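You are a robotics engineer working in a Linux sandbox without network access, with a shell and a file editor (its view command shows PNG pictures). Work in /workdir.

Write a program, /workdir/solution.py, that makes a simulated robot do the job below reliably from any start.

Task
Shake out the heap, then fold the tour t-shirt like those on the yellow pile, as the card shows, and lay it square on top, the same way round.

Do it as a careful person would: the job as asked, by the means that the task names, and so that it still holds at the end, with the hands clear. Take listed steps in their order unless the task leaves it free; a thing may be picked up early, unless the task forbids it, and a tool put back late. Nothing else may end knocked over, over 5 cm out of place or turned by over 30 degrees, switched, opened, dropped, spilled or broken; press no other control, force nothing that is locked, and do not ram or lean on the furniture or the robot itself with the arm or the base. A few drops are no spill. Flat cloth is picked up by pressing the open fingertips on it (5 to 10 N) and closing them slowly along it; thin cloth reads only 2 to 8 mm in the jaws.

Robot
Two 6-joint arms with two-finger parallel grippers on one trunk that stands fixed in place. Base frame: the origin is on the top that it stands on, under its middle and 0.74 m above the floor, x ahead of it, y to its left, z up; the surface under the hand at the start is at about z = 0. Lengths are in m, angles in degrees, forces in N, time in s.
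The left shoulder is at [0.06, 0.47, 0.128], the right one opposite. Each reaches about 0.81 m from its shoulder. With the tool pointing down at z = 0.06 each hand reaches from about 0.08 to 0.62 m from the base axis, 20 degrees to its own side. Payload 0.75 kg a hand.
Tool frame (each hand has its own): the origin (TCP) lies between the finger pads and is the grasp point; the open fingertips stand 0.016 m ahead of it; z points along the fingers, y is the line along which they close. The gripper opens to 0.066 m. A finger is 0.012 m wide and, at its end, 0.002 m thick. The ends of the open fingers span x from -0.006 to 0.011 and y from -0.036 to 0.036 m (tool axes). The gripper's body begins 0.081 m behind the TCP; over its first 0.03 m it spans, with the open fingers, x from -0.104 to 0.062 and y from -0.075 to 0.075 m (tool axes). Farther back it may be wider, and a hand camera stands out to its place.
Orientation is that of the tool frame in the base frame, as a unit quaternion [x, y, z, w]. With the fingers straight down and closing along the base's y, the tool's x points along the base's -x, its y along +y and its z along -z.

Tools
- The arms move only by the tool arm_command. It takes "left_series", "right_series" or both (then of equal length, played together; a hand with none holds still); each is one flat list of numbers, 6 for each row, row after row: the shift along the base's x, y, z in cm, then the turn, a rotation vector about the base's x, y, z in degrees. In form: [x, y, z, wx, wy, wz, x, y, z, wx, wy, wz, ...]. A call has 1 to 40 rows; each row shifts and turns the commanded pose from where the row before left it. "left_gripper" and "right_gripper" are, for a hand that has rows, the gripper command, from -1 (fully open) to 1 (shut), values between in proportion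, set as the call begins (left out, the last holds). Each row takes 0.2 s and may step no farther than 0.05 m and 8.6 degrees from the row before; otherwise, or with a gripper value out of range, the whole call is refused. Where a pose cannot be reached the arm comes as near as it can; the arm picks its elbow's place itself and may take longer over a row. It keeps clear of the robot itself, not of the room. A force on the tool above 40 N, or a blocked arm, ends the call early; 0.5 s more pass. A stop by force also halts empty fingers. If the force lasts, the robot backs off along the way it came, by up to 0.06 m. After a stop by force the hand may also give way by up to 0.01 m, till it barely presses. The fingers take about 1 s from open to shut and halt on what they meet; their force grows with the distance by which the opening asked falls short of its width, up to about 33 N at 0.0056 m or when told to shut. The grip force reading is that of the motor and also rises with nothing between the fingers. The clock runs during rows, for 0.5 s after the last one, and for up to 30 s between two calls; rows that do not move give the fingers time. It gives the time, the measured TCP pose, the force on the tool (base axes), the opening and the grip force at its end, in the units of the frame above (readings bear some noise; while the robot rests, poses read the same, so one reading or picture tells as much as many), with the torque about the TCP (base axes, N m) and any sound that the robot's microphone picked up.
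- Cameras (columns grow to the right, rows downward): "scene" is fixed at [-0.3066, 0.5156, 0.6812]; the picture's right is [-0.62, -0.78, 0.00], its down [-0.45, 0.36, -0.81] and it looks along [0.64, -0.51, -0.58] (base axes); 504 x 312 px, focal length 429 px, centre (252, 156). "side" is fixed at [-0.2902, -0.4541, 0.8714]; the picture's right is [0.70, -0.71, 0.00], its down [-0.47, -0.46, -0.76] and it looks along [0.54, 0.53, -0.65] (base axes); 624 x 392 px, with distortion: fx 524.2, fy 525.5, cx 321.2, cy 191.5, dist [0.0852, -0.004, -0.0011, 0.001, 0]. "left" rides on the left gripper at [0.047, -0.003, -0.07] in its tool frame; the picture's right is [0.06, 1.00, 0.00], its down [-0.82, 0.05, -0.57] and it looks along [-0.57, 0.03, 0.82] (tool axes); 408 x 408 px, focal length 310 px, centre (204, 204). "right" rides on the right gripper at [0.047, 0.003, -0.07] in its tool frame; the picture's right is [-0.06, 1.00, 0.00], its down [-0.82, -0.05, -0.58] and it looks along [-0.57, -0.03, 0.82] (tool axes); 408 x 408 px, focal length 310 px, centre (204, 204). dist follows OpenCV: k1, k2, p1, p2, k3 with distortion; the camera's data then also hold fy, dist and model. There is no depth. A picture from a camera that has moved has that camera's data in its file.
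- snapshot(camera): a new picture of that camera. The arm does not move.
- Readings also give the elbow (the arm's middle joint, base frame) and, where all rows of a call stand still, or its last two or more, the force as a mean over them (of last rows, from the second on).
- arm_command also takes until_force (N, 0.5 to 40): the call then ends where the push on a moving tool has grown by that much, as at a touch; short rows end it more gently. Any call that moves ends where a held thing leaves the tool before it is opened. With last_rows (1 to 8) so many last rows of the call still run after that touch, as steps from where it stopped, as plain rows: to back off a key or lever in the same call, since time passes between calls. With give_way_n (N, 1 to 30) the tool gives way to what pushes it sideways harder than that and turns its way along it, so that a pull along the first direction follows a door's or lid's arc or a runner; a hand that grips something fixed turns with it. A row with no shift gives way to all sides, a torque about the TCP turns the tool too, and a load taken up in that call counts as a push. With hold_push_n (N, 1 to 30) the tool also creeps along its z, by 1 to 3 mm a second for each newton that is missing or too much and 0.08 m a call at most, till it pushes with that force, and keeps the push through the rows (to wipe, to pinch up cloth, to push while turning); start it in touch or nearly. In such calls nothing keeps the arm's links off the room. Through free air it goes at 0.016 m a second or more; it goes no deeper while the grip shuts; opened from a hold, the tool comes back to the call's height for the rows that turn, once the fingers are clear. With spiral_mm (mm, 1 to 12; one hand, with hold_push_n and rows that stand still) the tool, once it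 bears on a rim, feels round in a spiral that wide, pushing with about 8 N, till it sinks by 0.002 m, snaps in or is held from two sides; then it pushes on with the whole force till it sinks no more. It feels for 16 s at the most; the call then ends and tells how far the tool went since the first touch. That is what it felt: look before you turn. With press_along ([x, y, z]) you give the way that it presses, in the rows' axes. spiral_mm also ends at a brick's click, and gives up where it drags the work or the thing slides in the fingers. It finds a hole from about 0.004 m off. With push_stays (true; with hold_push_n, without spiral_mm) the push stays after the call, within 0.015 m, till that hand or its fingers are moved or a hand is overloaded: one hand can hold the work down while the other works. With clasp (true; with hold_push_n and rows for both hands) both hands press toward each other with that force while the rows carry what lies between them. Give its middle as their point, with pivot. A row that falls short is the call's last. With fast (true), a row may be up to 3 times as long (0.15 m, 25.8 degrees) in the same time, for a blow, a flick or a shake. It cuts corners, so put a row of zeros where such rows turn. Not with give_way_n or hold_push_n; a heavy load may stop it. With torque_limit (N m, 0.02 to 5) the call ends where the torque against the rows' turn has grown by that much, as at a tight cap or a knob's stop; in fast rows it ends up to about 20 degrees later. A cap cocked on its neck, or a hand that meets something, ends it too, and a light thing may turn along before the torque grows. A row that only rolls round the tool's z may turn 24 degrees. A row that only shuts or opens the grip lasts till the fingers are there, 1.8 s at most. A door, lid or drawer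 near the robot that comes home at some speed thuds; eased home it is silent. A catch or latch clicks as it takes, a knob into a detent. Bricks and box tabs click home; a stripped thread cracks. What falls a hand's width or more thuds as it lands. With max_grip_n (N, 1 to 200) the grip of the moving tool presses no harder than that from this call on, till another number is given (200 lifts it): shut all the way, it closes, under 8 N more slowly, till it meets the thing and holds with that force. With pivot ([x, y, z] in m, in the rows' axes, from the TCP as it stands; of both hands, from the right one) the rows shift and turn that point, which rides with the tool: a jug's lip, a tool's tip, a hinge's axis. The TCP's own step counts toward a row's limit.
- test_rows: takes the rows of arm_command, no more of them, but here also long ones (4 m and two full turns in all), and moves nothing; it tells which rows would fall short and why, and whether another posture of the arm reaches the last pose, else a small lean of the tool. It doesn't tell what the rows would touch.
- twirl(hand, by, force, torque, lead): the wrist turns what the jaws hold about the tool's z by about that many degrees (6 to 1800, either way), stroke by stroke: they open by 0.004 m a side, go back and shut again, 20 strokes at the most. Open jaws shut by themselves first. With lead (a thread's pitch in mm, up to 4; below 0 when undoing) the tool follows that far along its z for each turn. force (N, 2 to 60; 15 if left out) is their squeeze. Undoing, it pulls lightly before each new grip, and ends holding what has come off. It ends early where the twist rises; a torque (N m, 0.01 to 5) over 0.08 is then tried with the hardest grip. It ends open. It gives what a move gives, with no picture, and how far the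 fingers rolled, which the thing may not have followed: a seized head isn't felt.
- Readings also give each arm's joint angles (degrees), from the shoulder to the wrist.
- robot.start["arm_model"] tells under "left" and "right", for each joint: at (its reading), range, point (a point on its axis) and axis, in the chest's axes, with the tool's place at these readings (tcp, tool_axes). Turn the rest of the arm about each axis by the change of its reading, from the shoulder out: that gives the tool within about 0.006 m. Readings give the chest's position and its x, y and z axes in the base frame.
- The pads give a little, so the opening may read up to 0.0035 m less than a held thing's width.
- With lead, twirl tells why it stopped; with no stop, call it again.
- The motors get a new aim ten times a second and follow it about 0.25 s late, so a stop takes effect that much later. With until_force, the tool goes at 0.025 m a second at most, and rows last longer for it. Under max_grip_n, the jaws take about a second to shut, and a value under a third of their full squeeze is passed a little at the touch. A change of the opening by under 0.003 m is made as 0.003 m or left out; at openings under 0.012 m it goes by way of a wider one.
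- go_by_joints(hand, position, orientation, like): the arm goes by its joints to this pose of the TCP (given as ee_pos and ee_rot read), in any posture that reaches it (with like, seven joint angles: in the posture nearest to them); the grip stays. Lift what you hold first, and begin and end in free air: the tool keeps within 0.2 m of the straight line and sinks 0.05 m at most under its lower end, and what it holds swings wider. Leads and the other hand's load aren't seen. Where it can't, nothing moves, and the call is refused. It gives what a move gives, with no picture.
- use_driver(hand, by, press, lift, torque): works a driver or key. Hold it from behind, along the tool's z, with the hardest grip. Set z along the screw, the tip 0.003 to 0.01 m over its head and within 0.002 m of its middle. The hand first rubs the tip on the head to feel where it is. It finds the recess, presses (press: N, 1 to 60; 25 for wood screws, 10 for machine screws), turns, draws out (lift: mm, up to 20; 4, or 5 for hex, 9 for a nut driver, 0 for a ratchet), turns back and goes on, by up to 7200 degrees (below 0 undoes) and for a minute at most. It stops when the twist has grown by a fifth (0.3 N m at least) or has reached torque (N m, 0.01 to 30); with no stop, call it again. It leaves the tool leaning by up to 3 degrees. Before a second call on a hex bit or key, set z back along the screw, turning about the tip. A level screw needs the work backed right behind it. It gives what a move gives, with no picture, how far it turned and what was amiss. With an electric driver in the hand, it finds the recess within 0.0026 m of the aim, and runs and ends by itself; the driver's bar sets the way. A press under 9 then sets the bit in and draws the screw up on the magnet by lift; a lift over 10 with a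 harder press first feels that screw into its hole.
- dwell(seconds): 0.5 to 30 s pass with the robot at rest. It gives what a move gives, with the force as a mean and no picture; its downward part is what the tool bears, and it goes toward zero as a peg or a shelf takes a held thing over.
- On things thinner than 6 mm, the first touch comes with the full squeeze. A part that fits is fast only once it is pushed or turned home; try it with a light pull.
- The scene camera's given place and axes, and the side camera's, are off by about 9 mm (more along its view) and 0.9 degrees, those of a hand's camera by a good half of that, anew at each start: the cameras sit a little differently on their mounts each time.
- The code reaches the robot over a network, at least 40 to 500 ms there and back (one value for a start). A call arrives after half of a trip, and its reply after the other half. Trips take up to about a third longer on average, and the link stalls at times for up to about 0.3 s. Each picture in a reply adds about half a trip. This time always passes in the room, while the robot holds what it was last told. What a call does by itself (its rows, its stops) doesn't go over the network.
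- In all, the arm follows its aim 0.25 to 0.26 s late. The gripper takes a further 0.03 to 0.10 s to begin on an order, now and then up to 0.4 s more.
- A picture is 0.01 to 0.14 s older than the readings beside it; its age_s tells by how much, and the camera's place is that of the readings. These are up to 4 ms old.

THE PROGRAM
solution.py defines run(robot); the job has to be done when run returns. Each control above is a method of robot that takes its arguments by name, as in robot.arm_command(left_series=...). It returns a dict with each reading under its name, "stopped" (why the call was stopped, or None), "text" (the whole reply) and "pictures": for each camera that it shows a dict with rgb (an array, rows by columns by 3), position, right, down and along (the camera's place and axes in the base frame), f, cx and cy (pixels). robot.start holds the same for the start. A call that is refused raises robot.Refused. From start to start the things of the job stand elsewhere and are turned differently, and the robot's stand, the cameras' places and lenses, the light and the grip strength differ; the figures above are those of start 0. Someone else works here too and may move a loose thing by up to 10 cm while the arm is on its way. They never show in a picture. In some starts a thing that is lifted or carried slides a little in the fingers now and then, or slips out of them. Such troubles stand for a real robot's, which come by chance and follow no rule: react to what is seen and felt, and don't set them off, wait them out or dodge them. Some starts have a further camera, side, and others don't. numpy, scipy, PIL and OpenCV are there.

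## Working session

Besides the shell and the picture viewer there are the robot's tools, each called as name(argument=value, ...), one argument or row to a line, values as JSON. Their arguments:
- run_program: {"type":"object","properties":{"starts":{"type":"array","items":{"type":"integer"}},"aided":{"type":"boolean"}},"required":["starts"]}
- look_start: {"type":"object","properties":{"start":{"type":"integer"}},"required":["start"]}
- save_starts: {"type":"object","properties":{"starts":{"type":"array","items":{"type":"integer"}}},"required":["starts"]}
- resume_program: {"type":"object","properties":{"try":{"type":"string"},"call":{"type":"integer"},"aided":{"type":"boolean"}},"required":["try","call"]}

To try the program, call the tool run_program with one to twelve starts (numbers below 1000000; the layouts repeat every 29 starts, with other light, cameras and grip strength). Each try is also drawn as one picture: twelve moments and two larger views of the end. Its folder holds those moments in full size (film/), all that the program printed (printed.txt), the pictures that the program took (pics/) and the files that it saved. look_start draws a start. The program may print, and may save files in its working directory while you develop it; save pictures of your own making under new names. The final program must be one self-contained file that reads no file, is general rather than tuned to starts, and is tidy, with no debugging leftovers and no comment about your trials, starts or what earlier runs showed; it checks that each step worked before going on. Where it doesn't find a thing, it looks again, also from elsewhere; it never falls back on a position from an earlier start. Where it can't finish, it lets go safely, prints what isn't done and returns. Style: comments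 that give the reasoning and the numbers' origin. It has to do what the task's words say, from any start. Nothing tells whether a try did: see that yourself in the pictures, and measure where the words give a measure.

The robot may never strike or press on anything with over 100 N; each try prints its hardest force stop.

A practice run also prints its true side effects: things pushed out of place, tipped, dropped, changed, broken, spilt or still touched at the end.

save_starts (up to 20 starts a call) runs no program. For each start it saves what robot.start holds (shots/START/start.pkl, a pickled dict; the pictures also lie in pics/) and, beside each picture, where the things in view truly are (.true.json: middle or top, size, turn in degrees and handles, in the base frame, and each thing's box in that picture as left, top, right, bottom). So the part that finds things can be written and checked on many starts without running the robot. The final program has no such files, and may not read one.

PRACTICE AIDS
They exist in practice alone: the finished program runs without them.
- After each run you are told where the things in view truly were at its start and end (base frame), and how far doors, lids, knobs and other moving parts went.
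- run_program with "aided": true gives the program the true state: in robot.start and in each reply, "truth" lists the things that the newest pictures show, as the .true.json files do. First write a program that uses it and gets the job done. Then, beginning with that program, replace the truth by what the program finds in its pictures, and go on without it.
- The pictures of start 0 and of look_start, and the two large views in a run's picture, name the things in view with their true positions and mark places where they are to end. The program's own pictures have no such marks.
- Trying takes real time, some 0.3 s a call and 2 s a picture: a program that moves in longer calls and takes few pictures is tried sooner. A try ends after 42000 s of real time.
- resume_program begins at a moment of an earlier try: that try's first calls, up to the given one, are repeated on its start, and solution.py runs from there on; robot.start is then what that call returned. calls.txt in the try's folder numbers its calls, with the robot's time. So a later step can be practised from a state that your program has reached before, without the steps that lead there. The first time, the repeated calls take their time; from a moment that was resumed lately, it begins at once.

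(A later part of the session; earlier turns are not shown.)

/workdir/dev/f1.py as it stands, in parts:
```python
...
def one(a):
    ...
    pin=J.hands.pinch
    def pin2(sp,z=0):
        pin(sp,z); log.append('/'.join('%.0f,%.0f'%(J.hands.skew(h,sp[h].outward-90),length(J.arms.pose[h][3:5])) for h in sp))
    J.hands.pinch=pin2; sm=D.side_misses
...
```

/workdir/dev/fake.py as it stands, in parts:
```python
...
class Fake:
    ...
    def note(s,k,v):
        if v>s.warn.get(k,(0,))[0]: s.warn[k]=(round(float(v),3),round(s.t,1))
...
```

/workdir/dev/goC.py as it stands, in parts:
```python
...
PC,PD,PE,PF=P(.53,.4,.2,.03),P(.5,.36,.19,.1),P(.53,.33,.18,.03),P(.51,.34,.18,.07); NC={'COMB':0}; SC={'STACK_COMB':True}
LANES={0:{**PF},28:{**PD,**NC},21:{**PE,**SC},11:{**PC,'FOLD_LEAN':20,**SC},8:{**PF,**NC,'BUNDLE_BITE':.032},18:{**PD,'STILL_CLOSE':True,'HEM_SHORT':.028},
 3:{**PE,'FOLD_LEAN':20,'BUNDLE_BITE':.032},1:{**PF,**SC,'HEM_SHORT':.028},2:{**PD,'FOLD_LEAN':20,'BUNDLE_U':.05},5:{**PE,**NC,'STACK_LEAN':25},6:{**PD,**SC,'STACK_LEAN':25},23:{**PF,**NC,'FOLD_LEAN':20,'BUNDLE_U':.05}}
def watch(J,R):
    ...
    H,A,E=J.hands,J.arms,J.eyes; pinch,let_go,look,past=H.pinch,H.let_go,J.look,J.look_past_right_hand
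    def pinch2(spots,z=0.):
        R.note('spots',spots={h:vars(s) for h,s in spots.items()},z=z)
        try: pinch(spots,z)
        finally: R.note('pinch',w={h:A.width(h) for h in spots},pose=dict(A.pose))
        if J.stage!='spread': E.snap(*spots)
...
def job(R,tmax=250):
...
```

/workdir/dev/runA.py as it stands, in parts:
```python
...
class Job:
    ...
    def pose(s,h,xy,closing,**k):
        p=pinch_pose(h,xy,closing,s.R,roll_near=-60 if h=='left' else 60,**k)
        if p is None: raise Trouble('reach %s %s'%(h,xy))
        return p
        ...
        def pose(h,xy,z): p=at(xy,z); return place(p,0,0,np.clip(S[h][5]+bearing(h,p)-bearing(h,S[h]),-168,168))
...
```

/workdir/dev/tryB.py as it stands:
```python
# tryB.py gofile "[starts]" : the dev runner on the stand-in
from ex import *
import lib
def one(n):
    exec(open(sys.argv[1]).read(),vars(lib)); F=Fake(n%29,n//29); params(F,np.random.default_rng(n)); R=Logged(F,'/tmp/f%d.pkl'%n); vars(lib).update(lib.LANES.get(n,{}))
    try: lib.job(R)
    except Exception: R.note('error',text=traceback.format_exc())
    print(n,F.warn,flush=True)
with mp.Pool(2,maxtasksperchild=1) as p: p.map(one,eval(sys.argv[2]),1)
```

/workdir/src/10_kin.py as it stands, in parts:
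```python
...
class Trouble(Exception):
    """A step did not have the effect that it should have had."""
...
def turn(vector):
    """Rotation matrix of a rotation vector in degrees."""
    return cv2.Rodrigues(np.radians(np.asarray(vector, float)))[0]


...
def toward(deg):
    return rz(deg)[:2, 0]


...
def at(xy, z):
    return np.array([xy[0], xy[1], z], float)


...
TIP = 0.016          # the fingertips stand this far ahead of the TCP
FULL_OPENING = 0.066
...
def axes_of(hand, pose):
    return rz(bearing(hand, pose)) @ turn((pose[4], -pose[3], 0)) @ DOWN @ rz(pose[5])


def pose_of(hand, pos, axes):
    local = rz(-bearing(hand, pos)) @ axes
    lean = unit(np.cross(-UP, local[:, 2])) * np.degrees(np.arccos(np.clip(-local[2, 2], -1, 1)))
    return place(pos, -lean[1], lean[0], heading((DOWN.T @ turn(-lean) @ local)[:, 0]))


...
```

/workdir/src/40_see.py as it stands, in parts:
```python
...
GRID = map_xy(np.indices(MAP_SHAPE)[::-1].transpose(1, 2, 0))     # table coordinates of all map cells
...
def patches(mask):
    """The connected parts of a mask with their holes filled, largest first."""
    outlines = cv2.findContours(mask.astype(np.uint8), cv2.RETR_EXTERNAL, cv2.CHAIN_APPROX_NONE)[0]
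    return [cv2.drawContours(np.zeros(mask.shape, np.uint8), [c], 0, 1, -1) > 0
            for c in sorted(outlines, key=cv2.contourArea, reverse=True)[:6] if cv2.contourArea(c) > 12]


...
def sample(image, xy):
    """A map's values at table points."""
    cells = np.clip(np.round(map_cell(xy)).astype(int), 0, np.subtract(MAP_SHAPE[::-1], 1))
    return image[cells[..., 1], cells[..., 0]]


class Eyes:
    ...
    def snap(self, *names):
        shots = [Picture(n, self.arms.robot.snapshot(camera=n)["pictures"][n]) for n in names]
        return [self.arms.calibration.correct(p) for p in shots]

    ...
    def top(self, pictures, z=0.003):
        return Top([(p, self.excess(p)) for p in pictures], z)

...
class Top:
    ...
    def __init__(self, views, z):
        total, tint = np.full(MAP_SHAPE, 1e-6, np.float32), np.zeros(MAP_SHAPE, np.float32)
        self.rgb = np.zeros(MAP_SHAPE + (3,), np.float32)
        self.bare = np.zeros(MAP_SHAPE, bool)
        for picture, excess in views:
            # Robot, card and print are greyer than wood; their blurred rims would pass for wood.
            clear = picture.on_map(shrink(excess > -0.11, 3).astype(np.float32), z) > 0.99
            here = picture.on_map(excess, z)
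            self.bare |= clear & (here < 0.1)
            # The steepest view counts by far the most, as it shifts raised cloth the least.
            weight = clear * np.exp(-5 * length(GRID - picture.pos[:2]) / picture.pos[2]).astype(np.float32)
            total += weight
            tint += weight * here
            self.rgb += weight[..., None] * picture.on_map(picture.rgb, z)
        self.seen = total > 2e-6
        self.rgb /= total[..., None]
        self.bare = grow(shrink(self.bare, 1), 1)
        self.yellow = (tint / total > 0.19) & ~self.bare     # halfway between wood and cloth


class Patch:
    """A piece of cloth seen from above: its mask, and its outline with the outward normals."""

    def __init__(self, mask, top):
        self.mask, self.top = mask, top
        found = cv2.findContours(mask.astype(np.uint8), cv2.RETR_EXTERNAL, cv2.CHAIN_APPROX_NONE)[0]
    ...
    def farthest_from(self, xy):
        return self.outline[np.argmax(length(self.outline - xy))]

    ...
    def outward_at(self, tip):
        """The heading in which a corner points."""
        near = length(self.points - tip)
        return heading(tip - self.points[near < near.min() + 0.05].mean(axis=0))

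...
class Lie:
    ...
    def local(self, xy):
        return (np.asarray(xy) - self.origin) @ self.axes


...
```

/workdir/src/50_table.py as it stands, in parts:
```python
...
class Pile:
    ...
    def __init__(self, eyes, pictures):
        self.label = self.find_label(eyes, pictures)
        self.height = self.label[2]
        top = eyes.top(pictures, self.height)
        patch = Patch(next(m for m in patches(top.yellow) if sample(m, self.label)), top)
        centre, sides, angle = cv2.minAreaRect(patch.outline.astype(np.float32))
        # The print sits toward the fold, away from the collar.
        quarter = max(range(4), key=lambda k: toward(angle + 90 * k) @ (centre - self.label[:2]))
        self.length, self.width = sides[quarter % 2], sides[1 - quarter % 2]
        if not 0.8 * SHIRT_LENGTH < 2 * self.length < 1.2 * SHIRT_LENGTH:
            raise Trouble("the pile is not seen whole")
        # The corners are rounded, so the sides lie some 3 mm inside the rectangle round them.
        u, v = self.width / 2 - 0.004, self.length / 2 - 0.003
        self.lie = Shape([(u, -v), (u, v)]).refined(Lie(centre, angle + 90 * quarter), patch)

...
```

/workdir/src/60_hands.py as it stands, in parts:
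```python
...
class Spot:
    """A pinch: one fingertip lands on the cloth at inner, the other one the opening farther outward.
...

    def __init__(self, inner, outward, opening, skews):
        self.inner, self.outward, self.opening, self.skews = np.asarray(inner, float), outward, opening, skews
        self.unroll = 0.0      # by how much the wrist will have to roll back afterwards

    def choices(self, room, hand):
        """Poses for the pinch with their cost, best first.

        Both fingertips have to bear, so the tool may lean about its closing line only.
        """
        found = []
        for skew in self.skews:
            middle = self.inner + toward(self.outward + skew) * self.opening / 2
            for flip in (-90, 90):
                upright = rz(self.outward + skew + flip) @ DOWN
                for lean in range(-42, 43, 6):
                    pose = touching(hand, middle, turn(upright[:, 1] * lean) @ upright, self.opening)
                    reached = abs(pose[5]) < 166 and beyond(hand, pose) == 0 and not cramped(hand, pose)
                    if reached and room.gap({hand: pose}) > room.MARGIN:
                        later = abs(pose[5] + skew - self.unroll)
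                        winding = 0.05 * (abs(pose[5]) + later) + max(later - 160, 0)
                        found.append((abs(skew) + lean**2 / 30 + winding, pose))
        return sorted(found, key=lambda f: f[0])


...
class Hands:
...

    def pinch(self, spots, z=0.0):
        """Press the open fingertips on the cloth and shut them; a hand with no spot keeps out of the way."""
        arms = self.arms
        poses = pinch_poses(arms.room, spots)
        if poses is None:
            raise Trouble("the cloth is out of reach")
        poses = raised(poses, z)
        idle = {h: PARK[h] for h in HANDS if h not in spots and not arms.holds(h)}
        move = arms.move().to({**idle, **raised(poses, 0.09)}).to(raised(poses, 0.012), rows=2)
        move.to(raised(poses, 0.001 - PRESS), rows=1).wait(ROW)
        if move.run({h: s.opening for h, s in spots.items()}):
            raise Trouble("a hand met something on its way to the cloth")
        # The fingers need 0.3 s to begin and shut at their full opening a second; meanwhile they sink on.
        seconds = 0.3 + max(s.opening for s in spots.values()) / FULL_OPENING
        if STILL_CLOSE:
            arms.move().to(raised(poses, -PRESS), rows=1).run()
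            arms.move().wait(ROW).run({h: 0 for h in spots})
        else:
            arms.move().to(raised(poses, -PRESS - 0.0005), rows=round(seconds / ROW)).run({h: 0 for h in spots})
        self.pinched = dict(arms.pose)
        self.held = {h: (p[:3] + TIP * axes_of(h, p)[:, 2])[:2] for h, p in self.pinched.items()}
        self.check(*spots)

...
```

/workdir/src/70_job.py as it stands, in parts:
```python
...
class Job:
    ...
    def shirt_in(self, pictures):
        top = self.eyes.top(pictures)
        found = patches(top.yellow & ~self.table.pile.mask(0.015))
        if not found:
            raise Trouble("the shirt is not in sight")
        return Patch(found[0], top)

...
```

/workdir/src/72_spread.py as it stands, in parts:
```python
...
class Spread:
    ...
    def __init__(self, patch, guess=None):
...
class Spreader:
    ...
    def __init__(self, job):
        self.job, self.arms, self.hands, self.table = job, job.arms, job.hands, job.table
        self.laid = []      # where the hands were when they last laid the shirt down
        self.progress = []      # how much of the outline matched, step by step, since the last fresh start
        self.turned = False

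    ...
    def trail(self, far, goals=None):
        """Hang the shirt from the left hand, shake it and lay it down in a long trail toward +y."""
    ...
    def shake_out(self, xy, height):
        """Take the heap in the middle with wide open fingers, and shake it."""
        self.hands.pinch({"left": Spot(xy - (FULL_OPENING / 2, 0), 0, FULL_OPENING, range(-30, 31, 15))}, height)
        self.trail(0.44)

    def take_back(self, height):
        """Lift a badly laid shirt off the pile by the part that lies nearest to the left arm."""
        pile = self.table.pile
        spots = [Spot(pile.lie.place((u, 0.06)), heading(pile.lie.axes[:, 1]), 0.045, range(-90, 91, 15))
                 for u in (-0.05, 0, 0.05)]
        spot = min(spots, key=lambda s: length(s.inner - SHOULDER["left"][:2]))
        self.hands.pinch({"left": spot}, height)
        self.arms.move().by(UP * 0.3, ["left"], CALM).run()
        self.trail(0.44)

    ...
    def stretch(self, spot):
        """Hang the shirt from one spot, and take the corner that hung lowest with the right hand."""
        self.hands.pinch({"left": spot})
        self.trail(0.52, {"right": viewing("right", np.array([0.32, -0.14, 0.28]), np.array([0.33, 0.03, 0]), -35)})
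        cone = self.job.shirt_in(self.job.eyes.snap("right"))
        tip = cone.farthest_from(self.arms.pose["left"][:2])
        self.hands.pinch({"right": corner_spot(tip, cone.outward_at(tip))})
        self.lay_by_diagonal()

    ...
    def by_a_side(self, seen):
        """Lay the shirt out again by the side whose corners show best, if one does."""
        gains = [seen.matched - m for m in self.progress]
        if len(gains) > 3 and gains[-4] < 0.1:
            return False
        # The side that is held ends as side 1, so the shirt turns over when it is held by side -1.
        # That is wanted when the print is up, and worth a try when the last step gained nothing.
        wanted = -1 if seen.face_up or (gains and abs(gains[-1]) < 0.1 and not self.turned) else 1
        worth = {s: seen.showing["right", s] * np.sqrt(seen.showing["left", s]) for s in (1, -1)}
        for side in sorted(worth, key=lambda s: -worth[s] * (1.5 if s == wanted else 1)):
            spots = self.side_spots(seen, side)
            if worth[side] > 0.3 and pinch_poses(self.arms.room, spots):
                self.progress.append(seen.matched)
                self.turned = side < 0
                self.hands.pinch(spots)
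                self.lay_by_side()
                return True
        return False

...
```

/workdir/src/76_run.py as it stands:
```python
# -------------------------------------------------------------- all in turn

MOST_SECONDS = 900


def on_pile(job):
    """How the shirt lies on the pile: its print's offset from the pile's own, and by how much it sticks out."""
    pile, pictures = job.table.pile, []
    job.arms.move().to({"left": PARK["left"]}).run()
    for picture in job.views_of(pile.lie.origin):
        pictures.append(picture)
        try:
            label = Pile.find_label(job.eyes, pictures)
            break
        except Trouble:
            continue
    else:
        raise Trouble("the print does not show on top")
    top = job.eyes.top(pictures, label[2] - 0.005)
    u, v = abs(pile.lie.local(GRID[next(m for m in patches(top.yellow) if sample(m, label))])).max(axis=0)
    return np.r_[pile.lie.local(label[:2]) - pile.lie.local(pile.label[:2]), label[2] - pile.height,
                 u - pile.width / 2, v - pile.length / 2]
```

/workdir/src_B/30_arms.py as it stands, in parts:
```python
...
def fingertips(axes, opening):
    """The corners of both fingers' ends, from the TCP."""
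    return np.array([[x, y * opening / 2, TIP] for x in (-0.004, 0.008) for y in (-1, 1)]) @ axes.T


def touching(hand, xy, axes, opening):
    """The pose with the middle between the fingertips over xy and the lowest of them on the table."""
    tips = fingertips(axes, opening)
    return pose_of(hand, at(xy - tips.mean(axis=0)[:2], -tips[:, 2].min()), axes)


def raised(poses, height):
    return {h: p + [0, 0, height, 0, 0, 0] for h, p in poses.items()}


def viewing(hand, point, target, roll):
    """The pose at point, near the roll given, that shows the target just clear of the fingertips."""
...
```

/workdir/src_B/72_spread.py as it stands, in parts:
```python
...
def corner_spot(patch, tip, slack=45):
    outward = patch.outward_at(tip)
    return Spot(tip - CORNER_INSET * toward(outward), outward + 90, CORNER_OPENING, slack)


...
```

```bash
cd /workdir; python3 - <<'E'
def sub(p,a,b):
    s=open(p).read(); assert a in s,(p,a); open(p,'w').write(s.replace(a,b))
sub('src/60_hands.py','''    def __init__(self, inner, outward, opening, skews):
        self.inner, self.outward, self.opening, self.skews = np.asarray(inner, float), outward, opening, skews
''','''    def __init__(self, inner, outward, opening, skews, height=0.0):
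        self.inner, self.outward, self.opening = np.asarray(inner, float), outward, opening
        self.skews, self.height = skews, height
''')
sub('src/60_hands.py','''                    pose = touching(hand, middle, turn(upright[:, 1] * lean) @ upright, self.opening)
''','''                    pose = touching(hand, at(middle, self.height), turn(upright[:, 1] * lean) @ upright, self.opening)
''')
sub('src/30_arms.py','''def touching(hand, xy, axes, opening):
    """The pose with the middle between the fingertips over xy and the lowest of them on the table."""
    tips = fingertips(axes, opening)
    return pose_of(hand, at(xy - tips.mean(axis=0)[:2], -tips[:, 2].min()), axes)''','''def touching(hand, point, axes, opening):
    """The pose with the middle between the fingertips over a point and the lowest of them at its height."""
    tips = fingertips(axes, opening)
    return pose_of(hand, point - at(tips.mean(axis=0), tips[:, 2].min()), axes)''')
sub('src/60_hands.py','def pinch(self, spots, z=0.0):','def pinch(self, spots):')
sub('src/60_hands.py','''        poses = raised(poses, z)
''','')
sub('src/72_spread.py','''        self.hands.pinch({"left": Spot(xy - (FULL_OPENING / 2, 0), 0, FULL_OPENING, range(-30, 31, 15))}, height)''','''        self.hands.pinch({"left": Spot(xy - (FULL_OPENING / 2, 0), 0, FULL_OPENING, range(-30, 31, 15), height)})''')
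sub('src/72_spread.py','''0.045, range(-90, 91, 15))
''','''0.045, range(-90, 91, 15), height)
''')
sub('src/72_spread.py','''self.hands.pinch({"left": spot}, height)''','''self.hands.pinch({"left": spot})''')
sub('src/40_see.py','''        self.yellow = (tint / total > 0.19) & ~self.bare     # halfway between wood and cloth
''','''        self.yellow = (tint / total > 0.19) & ~self.bare     # halfway between wood and cloth

    def cloth_at(self, xy):
        for mask in patches(self.yellow):
            if sample(mask, xy):
                return Patch(mask, self)
        raise Trouble("no cloth is seen round the print")
''')
sub('src/50_table.py','''        top = eyes.top(pictures, self.height)
        patch = Patch(next(m for m in patches(top.yellow) if sample(m, self.label)), top)
''','''        patch = eyes.top(pictures, self.height).cloth_at(self.label)
''')
sub('src/76_run.py','''    top = job.eyes.top(pictures, label[2] - 0.005)
    u, v = abs(pile.lie.local(GRID[next(m for m in patches(top.yellow) if sample(m, label))])).max(axis=0)
''','''    u, v = abs(pile.lie.local(job.eyes.top(pictures, label[2] - 0.005).cloth_at(label).points)).max(axis=0)
''')
sub('dev/goC.py','''    def pinch2(spots,z=0.):
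        R.note('spots',spots={h:vars(s) for h,s in spots.items()},z=z)
        try: pinch(spots,z)''','''    def pinch2(spots):
        R.note('spots',spots={h:vars(s) for h,s in spots.items()})
        try: pinch(spots)''')
sub('dev/f1.py','def pin2(sp,z=0):\n        pin(sp,z)','def pin2(sp):\n        pin(sp)')
E
grep -n "touching(\|pinch(.*, *z\|pinch(.*,\.0" src/*.py dev/ex.py dev/o3.py dev/goC.py; cd dev; time python3 tryB.py goC.py "[0,28,21,11,8,18]" ; python3 rl.py f "[0,28,21,11,8,18]" | cut -c1-900
```

```text
src/30_arms.py:169:def touching(hand, point, axes, opening):
src/60_hands.py:31:                    pose = touching(hand, at(middle, self.height), turn(upright[:, 1] * lean) @ upright, self.opening)
0 {'overstretch': (0.004, 87.9), 'arms': (0.005, 140.4)}
28 {'overstretch': (0.012, 87.4), 'arms': (0.014, 152.9)}
21 {'overstretch': (0.01, 126.6), 'arms': (0.006, 177.6)}
11 {'overstretch': (0.019, 254.1)}
8 {'overstretch': (0.003, 100.8), 'arms': (0.002, 151.5)}
18 {'overstretch': (0.003, 108.4), 'arms': (0.005, 161.8)}
== 0 wall 2 min sim 266: cal(0,0.00) 20:P[l2.0] L[ 0.31] m0.37 tip 36:P[l2.0] 47:P[r2.0] L[keep 0.64] m0.74 64:P[l2.0] L[ 0.99] m1.56^ side 85:P[l2.0 r2.0] L[ 1.01] m1.67 106:P[l2.0 r2.0] L[side- 0.70] m1.01 [-17, -16, -17, -15, -10] 122:P[l2.0 r2.0] L[side1 0.40] m0.27 [-10, -8, -9, -9, -7] 139:P[l2.0 r2.0] L[drag 0.29] L[hem 0.24] size 254 off 8 158:P[l0.0 r2.0] T(the cloth is not held) L[ 0.26] m0.28 tip 170:P[l2.0] 181:P[r2.0] L[keep 0.49] m0.23^ L[ 0.50] m0.30^ tip 203:P[l2.0] 215:P[r2.0] L[keep 0.53] m0.38 L[ 0.56] m0.39 shoulder 238:P[l2.0] 250:P[r2.0] L[keep 0.43] m0.38 L[ 0.43] m0.27
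== 28 wall 2 min sim 279: cal(0,0.00) 19:P[l2.0] L[ 0.33] m0.26 tip 34:P[l2.0] 46:P[r2.0] L[keep 0.65] m0.96 63:P[l2.0] L[ 1.00] m1.57^ side 84:P[l2.0 r2.0] L[ 1.00] m1.54 side 104:P[l2.0 r2.0] L[ 1.00] m1.54 124:P[l2.0 r2.0] L[side- 0.69] m0.92 [-15, -17, -17, -19, -19] 140:P[l2.0 r2.0] L[side1 0.39] m0.23 [-14, -13, -12, -10, -7] 156:P[l2.0 r2.0] L[drag 0.30] L[hem 0.22] size 250 off 19 174:P[l2.0 r2.0] L[hang 0.09] T(the print does not show on top) L[end 0.24] 199:P[l2.0] L[ 0.29] m0.31 tip 216:P[l2.0] 227:P[r2.0] L[keep 0.51] m0.23 L[ 0.51] m0.23 tip 250:P[l2.0] 262:P[r2.0] L[keep 0.39] m0.46 L[ 0.41] m0.47
== 21 wall 1 min sim 213: cal(0,0.00) 20:P[l2.0] L[ 0.31] m0.29 tip 36:P[l2.0] 47:P[r2.0] L[keep 0.60] m0.56 L[ 0.60] m0.56 tip 69:P[l2.0] 81:P[r2.0] L[keep 0.71] m0.81 L[ 0.71] m0.82 side 102:P[l2.0 r2.0] L[ 0.82] m1.10 side 123:P[l2.0 r2.0] L[ 1.00] m1.70 144:P[l2.0 r2.0] L[side- 0.70] m1.00 [-15, -17, -16, -17, -15] 160:P[l2.0 r2.0] L[side1 0.39] m0.26 [-13, -11, -10, -9, -5] 177:P[l2.0 r2.0] L[drag 0.30] L[hem 0.23] size 246 off 10 196:P[l2.0 r2.0] L[hang 0.07] [-4.0, -30.0, 16.0, -2.0, 30.0] L[end 0.24]
== 11 wall 1 min sim 264: cal(0,0.00) 20:P[l2.0] L[ 0.28] m0.22 tip 35:P[l2.0] 47:P[r2.0] L[keep 0.56] m0.49^ 64:P[l2.0] L[ 0.95] m1.09 side 84:P[l2.0 r2.0] L[ 0.94] m1.07^ side 105:P[l2.0 r2.0] L[ 0.96] m1.18^ side 126:P[l2.0 r2.0] L[ 0.95] m1.15^ side 146:P[l2.0 r2.0] L[ 0.96] m1.22^ side 167:P[l2.0 r2.0] L[ 0.96] m1.21^ side 188:P[l2.0 r2.0] L[ 0.96] m1.23^ diagonal 209:P[r2.0 l2.0] L[keep 0.61] m0.51 228:P[l2.0] L[ 0.94] m1.11^ side 249:P[l2.0 r2.0] L[ 0.95] m1.15^
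== 8 wall 1 min sim 255: cal(0,0.00) 20:P[l2.0] L[ 0.34] m0.31 tip 35:P[l2.0] 47:P[r2.0] L[keep 0.73] m0.82 L[ 0.73] m0.86 shoulder 69:P[l2.0] 81:P[r2.0] L[keep 0.58] m0.49^ 98:P[l2.0] L[ 1.00] m1.66 118:P[l2.0 r2.0] L[side- 0.69] m0.99 [-19, -21, -20, -19, -19] 133:P[l2.0 r2.0] L[side1 0.38] m0.26 [-10, -10, -8, -8, -6] 150:P[l2.0 r2.0] L[drag 0.30] L[hem 0.23] size 242 off 10 168:P[l2.0 r2.0] L[hang 0.08] T(the print does not show on top) L[end 0.22] 193:P[l2.0] L[ 0.16] m0.22 tip 210:P[l2.0] 218:P[r66.0] T(the cloth is out of reach) L[ 0.22] m0.22 tip 227:P[l2.0] 239:P[r2.0] L[keep 0.41] m0.34^ L[ 0.41] m0.37^
== 18 wall 1 min sim 281: cal(0,0.00) 20:P[l19.8] L[ 0.24] m0.27 tip 36:P[l2.0] 48:P[r2.0] L[keep 0.68] m0.93^ 65:P[l2.0] L[ 1.00] m1.67 86:P[l2.0 r2.0] L[side- 0.65] m0.89 [-41, -39, -31, -23, -19] T(a side is not folded along its line) L[ 0.65] m0.89 side 104:P[l2.0 r2.0] L[ 1.00] m1.70 126:P[l2.0 r2.0] L[side- 0.69] m0.96 [-17, -17, -18, -19, -19] 142:P[l2.0 r2.0] L[side1 0.39] m0.27 [-12, -10, -10, -10, -6] 160:P[l2.0 r2.0] L[drag 0.30] L[hem 0.23] size 238 off -3 179:P[l2.0 r2.0] L[hang 0.06] [-7.0, -16.0, 19.0, -0.0, 24.0] L[end 0.24] 202:P[l2.0] L[ 0.19] m0.23 tip 219:P[l2.0] 226:P[r66.0] T(the cloth is out of reach) L[ 0.25] m0.21 tip 236:P[l2.0] 243:P[r66.0] T(the cloth is out of reach) L[ 0.26] m0.26 tip 253:P[l2.0] 265:P[r2.0] L[keep 0.59] m0.82^ L[ 0.60] m0.82^
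real	4m21.695s
user	8m27.908s
sys	0m1.885s
```

```bash
cd /workdir/dev; cat r5.py r6.py r7.py r8.py r3.py ex.py
```

```text
# r5.py round "[starts]" : results of side lays (raw top views)
from r3 import *
def topview(s,box=(.62,.53,-.06,-.17),res=.001,z=.004,marks=True):
    x1,y1,x0,y0=box; sh=(int((x1-x0)/res),int((y1-y0)/res)); G=np.stack(np.meshgrid(x1-res*np.arange(sh[0]),y1-res*np.arange(sh[1]),indexing='ij'),-1); tot=np.zeros(sh,np.float32)+1e-9; im=np.zeros(sh+(3,),np.float32)
    for p in s['P']:
        if p.name not in HANDS: continue
        f=lambda a:p.onto(a,np.array([x1,y1,z]),(0,-res,0),(-res,0,0),sh); ex=yellowness(p.rgb)-s['wood'][p.name]
        w=(f(shrink(ex>-.11,3).astype(np.float32))>.99)+1e-4*(f(np.ones(ex.shape,np.float32))>.99); w=w*np.exp(-12*length(G-p.pos[:2])/p.pos[2])*1e6
        wood=np.median(p.rgb[abs(ex)<.04][:,0]) if (abs(ex)<.04).any() else 150
        im+=w[...,None]*f(p.rgb)*(165/wood); tot+=w
    im=(im/tot[...,None])[...,::-1].clip(0,255).astype(np.uint8).copy(); q=lambda p:(int(round((y1-p[1])/res)),int(round((x1-p[0])/res)))
    if marks and s['tr'] and 'own_corners' in s['tr']:
        for i,c in enumerate(s['tr']['own_corners']+[s['tr']['neck']]): cv2.circle(im,q(c),3,[(0,0,255),(255,0,255),(255,0,0),(255,255,0),(255,255,255)][i],-1)
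    if marks:
        for sp in s.get('spots',{}).values(): d=toward(sp['closing'])*sp['opening']/2; cv2.line(im,q(sp['xy']-d),q(sp['xy']+d),(0,160,0),2)
    return im,q
if __name__=='__main__':
    ims=[]
    for n in eval(sys.argv[2]):
        for s in stages(n,sys.argv[1]):
            if s['stage']=='spread' and 'rep' in s and eval(sys.argv[3],{'o':s['tr']['lies_open'],'t':s['t']}):
                im,q=topview(s,res=.0015); cv2.putText(im,'%d t%.0f %.2f'%(n,s['t'],s['tr']['lies_open']),(3,18),0,.7,(255,255,255),2); ims.append(im)
    print(len(ims)); c=int(sys.argv[4]); mont(ims,'/workdir/view/a.jpg',c,min(450,int(2000/c)))
# r6.py round "[starts]" : fold stages, large
from r5 import *
rows=[]
for n in eval(sys.argv[2]):
    S=stages(n,sys.argv[1]); i=[j for j,s in enumerate(S) if s['stage']!='spread']
    if not i: continue
    S=S[i[0]-1:]; S=[s for j,s in enumerate(S) if j+1==len(S) or S[j+1]['stage']!=s['stage']]; row=[]
    for s in S[:5]:
        if s['stage']=='end': c=np.array(s['tr']['centre']); im,q=topview(s,(c[0]+.2,c[1]+.2,c[0]-.2,c[1]-.2),.0008,.052)
        elif s['stage']=='hem': c=np.array(s['tr']['centre']); im,q=topview(s,(c[0]+.2,c[1]+.2,c[0]-.2,c[1]-.2),.0008,.01)
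        else: im,q=topview(s,(.6,.47,.0,-.13),.0012)
        if 'lie' in s and s['stage']!='hem':
            for u in(-.103,.103): cv2.line(im,q(s['lie'].place((u,0))),q(s['lie'].place((u,.472))),(255,255,255))
        cv2.putText(im,'%d %s t%.0f'%(n,s['stage'],s['t']),(3,18),0,.7,(255,255,255),2); row.append(im)
    rows.append((row+[row[0]*0]*5)[:5])
mont(sum(rows,[]),'/workdir/view/a.jpg',5,400)
# r7.py round start t0 t1 cams cols : raw pictures
from rl import *
r,n,t0,t1=sys.argv[1],int(sys.argv[2]),float(sys.argv[3]),float(sys.argv[4]); G=L(n,r); ims=[]; last=''
for k,t,w,a,rep in G:
    if k=='note' and a[0] in('pinch','release'): last=a[0]
    if k=='arm_command': last=''
    if k=='snapshot' and t0<=t<=t1 and a['camera'] in sys.argv[5].split(',') and (last or len(sys.argv)>7):
        im=rep['pictures'][a['camera']]['rgb'][...,::-1].copy()
        if a['camera']=='side': im=im[:,170:562].copy()
        if a['camera']=='scene': im=im[:,:312].copy()
        cv2.putText(im,'%s %.0f %s'%(a['camera'],t,last),(4,20),0,.6,(255,255,255),2); ims.append(im)
c=int(sys.argv[6]); print(len(ims)); mont(ims,'/workdir/view/a.jpg',c,min(600,2000//c))
# r8.py round "[starts]" cols : every look of the spreading, with the next spots
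from r5 import *
c=int(sys.argv[3]); ims=[]
for n in eval(sys.argv[2]):
    row=[]
    S=[s for s in stages(n,sys.argv[1]) if s['stage']=='spread' and 'rep' in s][int(sys.argv[4]) if len(sys.argv)>4 else 0:]
    for s in S[:c]:
        im,q=topview(s,(.64,.56,-.06,-.2),res=.0025); r=s['rep']; cv2.polylines(im,[np.array([q(p) for p in s['lie'].place(SHIRT.corners)])],True,(255,255,255),1)
        cv2.putText(im,'%d t%.0f o%.2f m%.2f%s'%(n,s['t'],s['tr']['lies_open'] if s['tr'] else 0,r['matched'],'^'*bool(r['up'])),(3,16),0,.6,(255,255,255),2); row.append(im)
    ims+=(row+[im*0]*c)[:c]
mont(ims,'/workdir/view/a.jpg',c,min(280,int(2000/c*280/304)))
# r3.py round "[starts]" : fold stages with lies and spots
from rl import *
def stages(n,r):
    G=L(n,r); C=Calibration(['left','right','scene','side']); out=[]; P=[]
    for k,t,w,a,rep in G:
        if k=='note' and a[0]=='cal': C.errors=rep['errors']; wood=rep['wood']
        if k=='arm_command': P=[]
        if k=='snapshot': P.append(C.correct(Picture(a['camera'],rep['pictures'][a['camera']])))
        if k=='note' and a[0]=='look': out.append(dict(stage=a[1],t=t,P=list(P),tr=rep.get('truth'),wood=wood))
        if k=='note' and a[0] in('spread','lie') and out: out[-1]['lie']=Lie(*rep['lie']); out[-1]['rep']=rep
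        if k=='note' and a[0]=='spots' and out: out[-1].setdefault('spots',rep['spots'])
    return out
def draw(n,s,z=.005,k=1):
    T=Top([(p,yellowness(p.rgb)-s['wood'][p.name]) for p in s['P'] if p.name in HANDS],z); im=cv2.resize(T.rgb[...,::-1].clip(0,255).astype(np.uint8),None,fx=k,fy=k,interpolation=cv2.INTER_CUBIC); q=lambda p:tuple(((map_cell(p)+.5)*k-.5).round().astype(int).tolist())
    if 'lie' in s: cv2.line(im,q(s['lie'].place((-.1,0))),q(s['lie'].place((.1,0))),(255,255,255)); cv2.line(im,q(s['lie'].origin),q(s['lie'].place((0,.472 if s['stage']!='hem' else -.23))),(255,255,255))
    for sp in s.get('spots',{}).values(): d=toward(sp['closing'])*sp['opening']/2; cv2.line(im,q(sp['xy']-d),q(sp['xy']+d),(0,200,0),2)
    if s['tr'] and 'own_corners' in s['tr']:
        for i,c in enumerate(s['tr']['own_corners']+[s['tr']['neck']]): cv2.circle(im,q(c),2,[(0,0,255),(255,0,255),(255,0,0),(255,255,0),(255,255,255)][i],-1)
    im=(im[70*k:400*k,90*k:470*k] if s['stage']!='end' else im[220*k:430*k,350*k:592*k]).copy(); cv2.putText(im,'%d %s t%.0f'%(n,s['stage'],s['t']),(3,14),0,.5,(255,255,255),1); return im
if __name__=='__main__':
    rows=[]
    for n in eval(sys.argv[2]):
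        S=stages(n,sys.argv[1]); i=[j for j,s in enumerate(S) if s['stage']!='spread']
        if i: rows.append([draw(n,s,.045 if s['stage']=='end' else .005) for s in S[i[0]-1:][:6]])
    k=max(map(len,rows)); mont([i for r in rows for i in (r+[r[0]*0]*k)[:k]],'/workdir/view/a.jpg',k,min(330,int(2000/k*330/380)))
"""Experiment helpers on the stand-in."""
from fake import *
from cloth import quick
import traceback,multiprocessing as mp
Calibration.fit=lambda s,P:(0,0)
def flatness(c):
    """rms and max miss of the sheet from its best rigid flat place; face (+1 print up)"""
    x=c.x.astype(float); best=None
    for up in (1,-1):
        u=c.uv*[up,1]; w=np.ones(c.N)
        for _ in range(8):
            mu,mx=np.average(u,0,w),np.average(x[:,:2],0,w); H=((u-mu)*w[:,None]).T@(x[:,:2]-mx); a=np.degrees(np.arctan2(H[0,1]-H[1,0],H[0,0]+H[1,1]))
            L=Lie(mx-rz(a)[:2,:2]@mu,a+90); d=length(L.place(u)-x[:,:2]); w=1/(1+(d/.01)**2)
        if best is None or w.sum()>best[0]: best=(w.sum(),(d>.015).mean(),d.max(),up,L)
    return best[1:]
def shot(F,txt,size=230):
    im=quick(F.c,centre=(.27,.15,0),sc=size*1.35,size=size); cv2.putText(im,txt,(2,12),0,.42,(255,255,255),1); return im
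def fastjob(F,cls=None):
    """A job with the table known without a survey."""
    J=(cls or Job)(F); J.eyes.wood={k:np.log((122*F.cast[k][1]+6)/(80*F.cast[k][2]+6)) for k in F.cast}
    p=Pile.__new__(Pile); p.lie=Lie(F.pile[0],F.pile[1]+90); p.width,p.length,p.height=.205,.23,.04; p.label=at(p.lie.place((0,-.032)),.04)
    T=Top.__new__(Top); T.yellow=np.zeros(MAP_SHAPE,bool); x,y=GRID[...,0],GRID[...,1]; q=(GRID-F.card[0])@rz(F.card[1])[:2,:2]
    T.seen=(x>-.08)&(x<.72)&(y<.55)&(length(GRID)>.047)&(length(GRID-[.06,.47])>.1)&~((abs(q[...,0])<.21)&(q[...,1]>-.0965))
    J.table=Table(p,T); J.arms.room=J.table.room; return J
def pool(fn,args,cols,size=230,out='a'):
    def show(r): mont([i for o in r for i in o],'/workdir/view/%s.jpg'%out,cols,size)
    with mp.Pool(2,maxtasksperchild=4) as p: r=p.map(fn,args,1)
    show(r); return r
import copy
def freeze(F,J):
    c=F.c; memo={id(c):c,id(F.st):F.st,id(F.woodtex):F.woodtex,id(J.table):J.table,id(J.arms.room):J.arms.room,id(F.start):F.start}
    return copy.deepcopy((F,J),memo),c.x.copy(),c.V.np.copy(),c.BOX.np.copy(),c.PR.np.copy()
def thaw(S):
    (F,J),x,v,b,p=S; (F,J),*_=freeze(F,J); F.c.x[:]=x; F.c.V.np[:]=v; F.c.BOX.np[:]=b; F.c.PR.np[:]=p; F.c.nb=0; return F,J
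def params(F,rng):
    F.c.PR.np[:5]=9.81*rng.uniform(.012,.018)**3,rng.uniform(.35,.7),rng.uniform(.35,.8),np.exp(rng.uniform(np.log(.4),np.log(5))),rng.uniform(.015,.06)
OUT={'H':-45,'S':13}
def key(lie,kind,side,inset):
    uv=(HEM if kind=='H' else SLEEVE)-toward(OUT[kind])*inset; d=toward(OUT[kind])*[side,1]
    return lie.place(uv*[side,1]),heading(lie.axes@d)
def es(fn,x0,sig,gens,pop,reps,tag):
    """fn((x,seed)) -> cost"""
    rng=np.random.default_rng(1); x=np.array(x0,float); s=np.array(sig,float); s0=s.copy()
    with mp.Pool(2) as p:
        for g in range(gens):
            Z=rng.normal(size=(pop//2,len(x))); Z=np.vstack([Z,-Z,0*Z[:1]]); X=x+Z*s
            C=np.reshape(p.map(fn,[(y,g*reps+r) for y in X for r in range(reps)],reps),(len(X),reps)).mean(1); k=np.argsort(C)[:pop//3]; w=np.log(len(k)+.5)-np.log(np.arange(1,len(k)+1)); w/=w.sum()
            x=x+(w@Z[k])*s; s=np.maximum(s*np.sqrt(.8+.2*(w@Z[k]**2)),.25*s0)
            print(g,'mean %.3f med %.3f best %.3f'%(C[-1],np.median(C),C.min()),x.round(3).tolist(),flush=True)
```

```bash
cd /workdir/dev; python3 - <<'E'
def sub(p,a,b):
    s=open(p).read(); assert a in s,(p,a); open(p,'w').write(s.replace(a,b))
sub('r5.py',"d=toward(sp['closing'])*sp['opening']/2; cv2.line(im,q(sp['xy']-d),q(sp['xy']+d),(0,160,0),2)","a,b=tipsof(sp); cv2.line(im,q(a),q(b),(0,160,0),2)")
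sub('r3.py',"d=toward(sp['closing'])*sp['opening']/2; cv2.line(im,q(sp['xy']-d),q(sp['xy']+d),(0,200,0),2)","a,b=tipsof(sp); cv2.line(im,q(a),q(b),(0,200,0),2)")
sub('r3.py',"def stages(n,r):","""def tipsof(sp):
    if 'xy' in sp: d=toward(sp['closing'])*sp['opening']/2; return sp['xy']-d,sp['xy']+d
    if 'tips' in sp: return sp['tips']
    return sp['inner'],sp['inner']+toward(sp['outward'])*sp['opening']
def stages(n,r):""")
sub('r3.py',"out[-1].setdefault('spots',rep['spots'])","""out[-1].setdefault('spots',rep['spots']); sp=rep['spots']
        if k=='note' and a[0]=='pinch' and out and 'spots' in out[-1] and out[-1]['spots'] is sp and 'xy' not in list(sp.values())[0]:
            for h in sp:
                p=rep['pose'][h]; R=axes_of(h,p); c=p[:3]+R@[.002,0,TIP]; sp[h]['tips']=[(c+k*R[:,1]*sp[h]['opening']/2)[:2] for k in(-1,1)]""")
sub('r3.py',"out=[]; P=[]","out=[]; P=[]; sp=None")
sub('r6.py',"S=stages(n,sys.argv[1]);","S=[s for s in stages(n,sys.argv[1]) if s['stage'] not in('keep','drag','hang')];")
sub('r8.py',"if s['stage']=='spread' and 'rep' in s","if s['stage'] in('spread','keep') and 'rep' in s")
E
python3 r8.py f "[11,0,18]" 8
```

```text
(no output)
```

View /workdir/view/a.jpg

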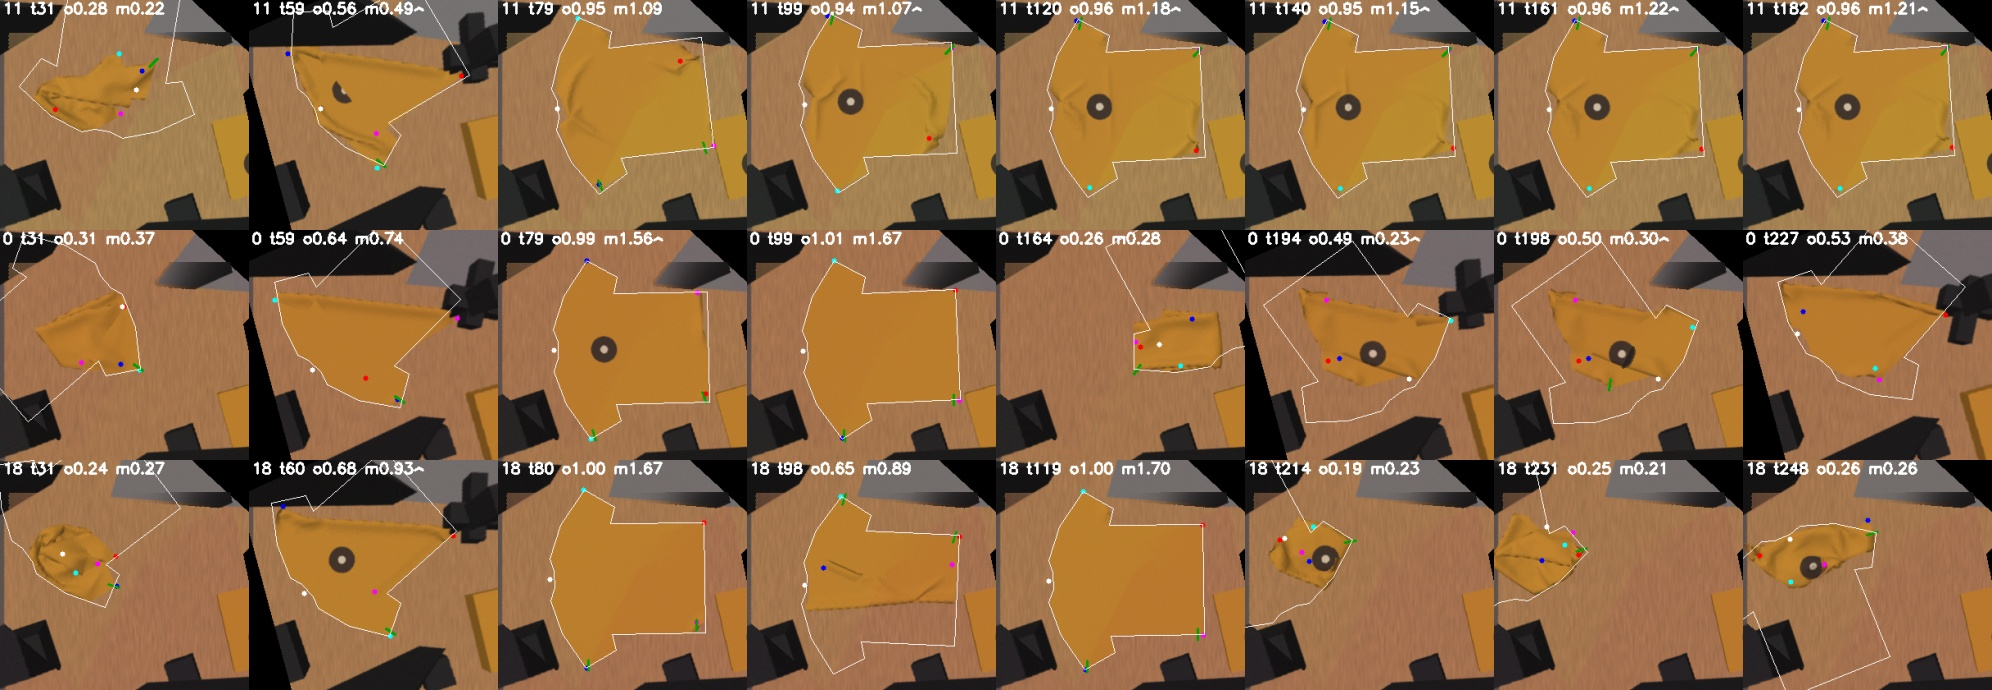

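```bash
cd /workdir; python3 - <<'E'
def sub(p,a,b):
    s=open(p).read(); assert a in s,(p,a); open(p,'w').write(s.replace(a,b))
sub('src/72_spread.py','''        self.trail(0.52, {"right": viewing("right", np.array([0.32, -0.14, 0.28]), np.array([0.33, 0.03, 0]), -35)})
        cone = self.job.shirt_in(self.job.eyes.snap("right"))
        tip = cone.farthest_from(self.arms.pose["left"][:2])
        self.hands.pinch({"right": corner_spot(tip, cone.outward_at(tip))})
''','''        far, view = 0.52, viewing("right", np.array([0.32, -0.14, 0.28]), np.array([0.33, 0.03, 0]), -35)
        for _ in range(2):
            self.trail(far, {"right": view})
            cone = self.job.shirt_in(self.job.eyes.snap("right"))
            tip = cone.farthest_from(self.arms.pose["left"][:2])
            spot = corner_spot(tip, cone.outward_at(tip))
            if spot.choices(self.arms.room, "right"):
                break
            far -= tip[1] - 0.05      # the shirt is still bunched, and its trail short
        self.hands.pinch({"right": spot})
''')
sub('src/72_spread.py','''        wanted = -1 if seen.face_up or (gains and abs(gains[-1]) < 0.1 and not self.turned) else 1
''','''        stuck = bool(gains) and abs(gains[-1]) < 0.12 and not self.turned
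        wanted = -1 if seen.face_up or stuck else 1
''')
sub('src/72_spread.py','''key=lambda s: -worth[s] * (1.5 if s == wanted else 1)):''','''key=lambda s: -worth[s] * ((3 if stuck else 1.7) if s == wanted else 1)):''')
sub('dev/goC.py',"11:{**PC,","11:{**PE,")
E
cat dev/build.py; python3 dev/build.py goC.py; python3 -c "import solution"; cd dev; time python3 tryB.py goC.py "[11,18]" ; python3 rl.py f "[11,18]" | cut -c1-700
```

```text
# usage: build.py runfile  -> solution.py (dev build)
import glob,sys
s=''.join(open(f).read()+'\n\n' for f in sorted(glob.glob('/workdir/src/[1-8]*.py')))
s+=open('/workdir/dev/logged.py').read()+''.join(open('/workdir/dev/'+f).read() for f in sys.argv[1:])
s='import os\nos.environ.setdefault("OPENBLAS_NUM_THREADS","1")\n'+s
open('/workdir/solution.py','w').write(s); compile(s,'s','exec')
11 {'overstretch': (0.016, 271.5)}
18 {'overstretch': (0.003, 108.4), 'arms': (0.005, 161.8)}
== 11 wall 1 min sim 282: cal(0,0.00) 20:P[l2.0] L[ 0.28] m0.22 tip 35:P[l2.0] 47:P[r2.0] L[keep 0.58] m0.65 64:P[l2.0] L[ 0.92] m0.95 side 84:P[l2.0 r2.0] L[ 0.94] m1.11 side 105:P[l2.0 r2.0] L[ 0.92] m1.01 side 126:P[l2.0 r2.0] L[ 0.91] m1.19^ side 146:P[l2.0 r2.0] L[ 0.98] m1.42 side 167:P[l2.0 r2.0] L[ 0.95] m1.30 side 188:P[l2.0 r2.0] L[ 0.95] m1.27 side 208:P[l2.0 r2.0] L[ 0.98] m1.47^ side 229:P[l2.0 r2.0] L[ 0.95] m1.32 diagonal 250:P[r2.0 l2.0] L[keep 0.60] m0.54 267:P[l2.0] L[ 0.95] m1.08^
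== 18 wall 1 min sim 255: cal(0,0.00) 20:P[l19.8] L[ 0.24] m0.27 tip 36:P[l2.0] 48:P[r2.0] L[keep 0.68] m0.93^ 65:P[l2.0] L[ 1.00] m1.67 86:P[l2.0 r2.0] L[side- 0.65] m0.89 [-41, -39, -31, -23, -19] T(a side is not folded along its line) L[ 0.65] m0.89 side 104:P[l2.0 r2.0] L[ 1.00] m1.70 126:P[l2.0 r2.0] L[side- 0.69] m0.96 [-17, -17, -18, -19, -19] 142:P[l2.0 r2.0] L[side1 0.39] m0.27 [-12, -10, -10, -10, -6] 160:P[l2.0 r2.0] L[drag 0.30] L[hem 0.23] size 238 off -3 179:P[l2.0 r2.0] L[hang 0.06] [-7.0, -16.0, 19.0, -0.0, 24.0] L[end 0.24] 202:P[l2.0] L[ 0.19] m0.23 tip 219:P[l2.0] 239:P[r2.0] L[keep 0.35] m0.21 L[ 0.36] m0.22
real	1m21.471s
user	2m33.992s
sys	0m0.690s
```

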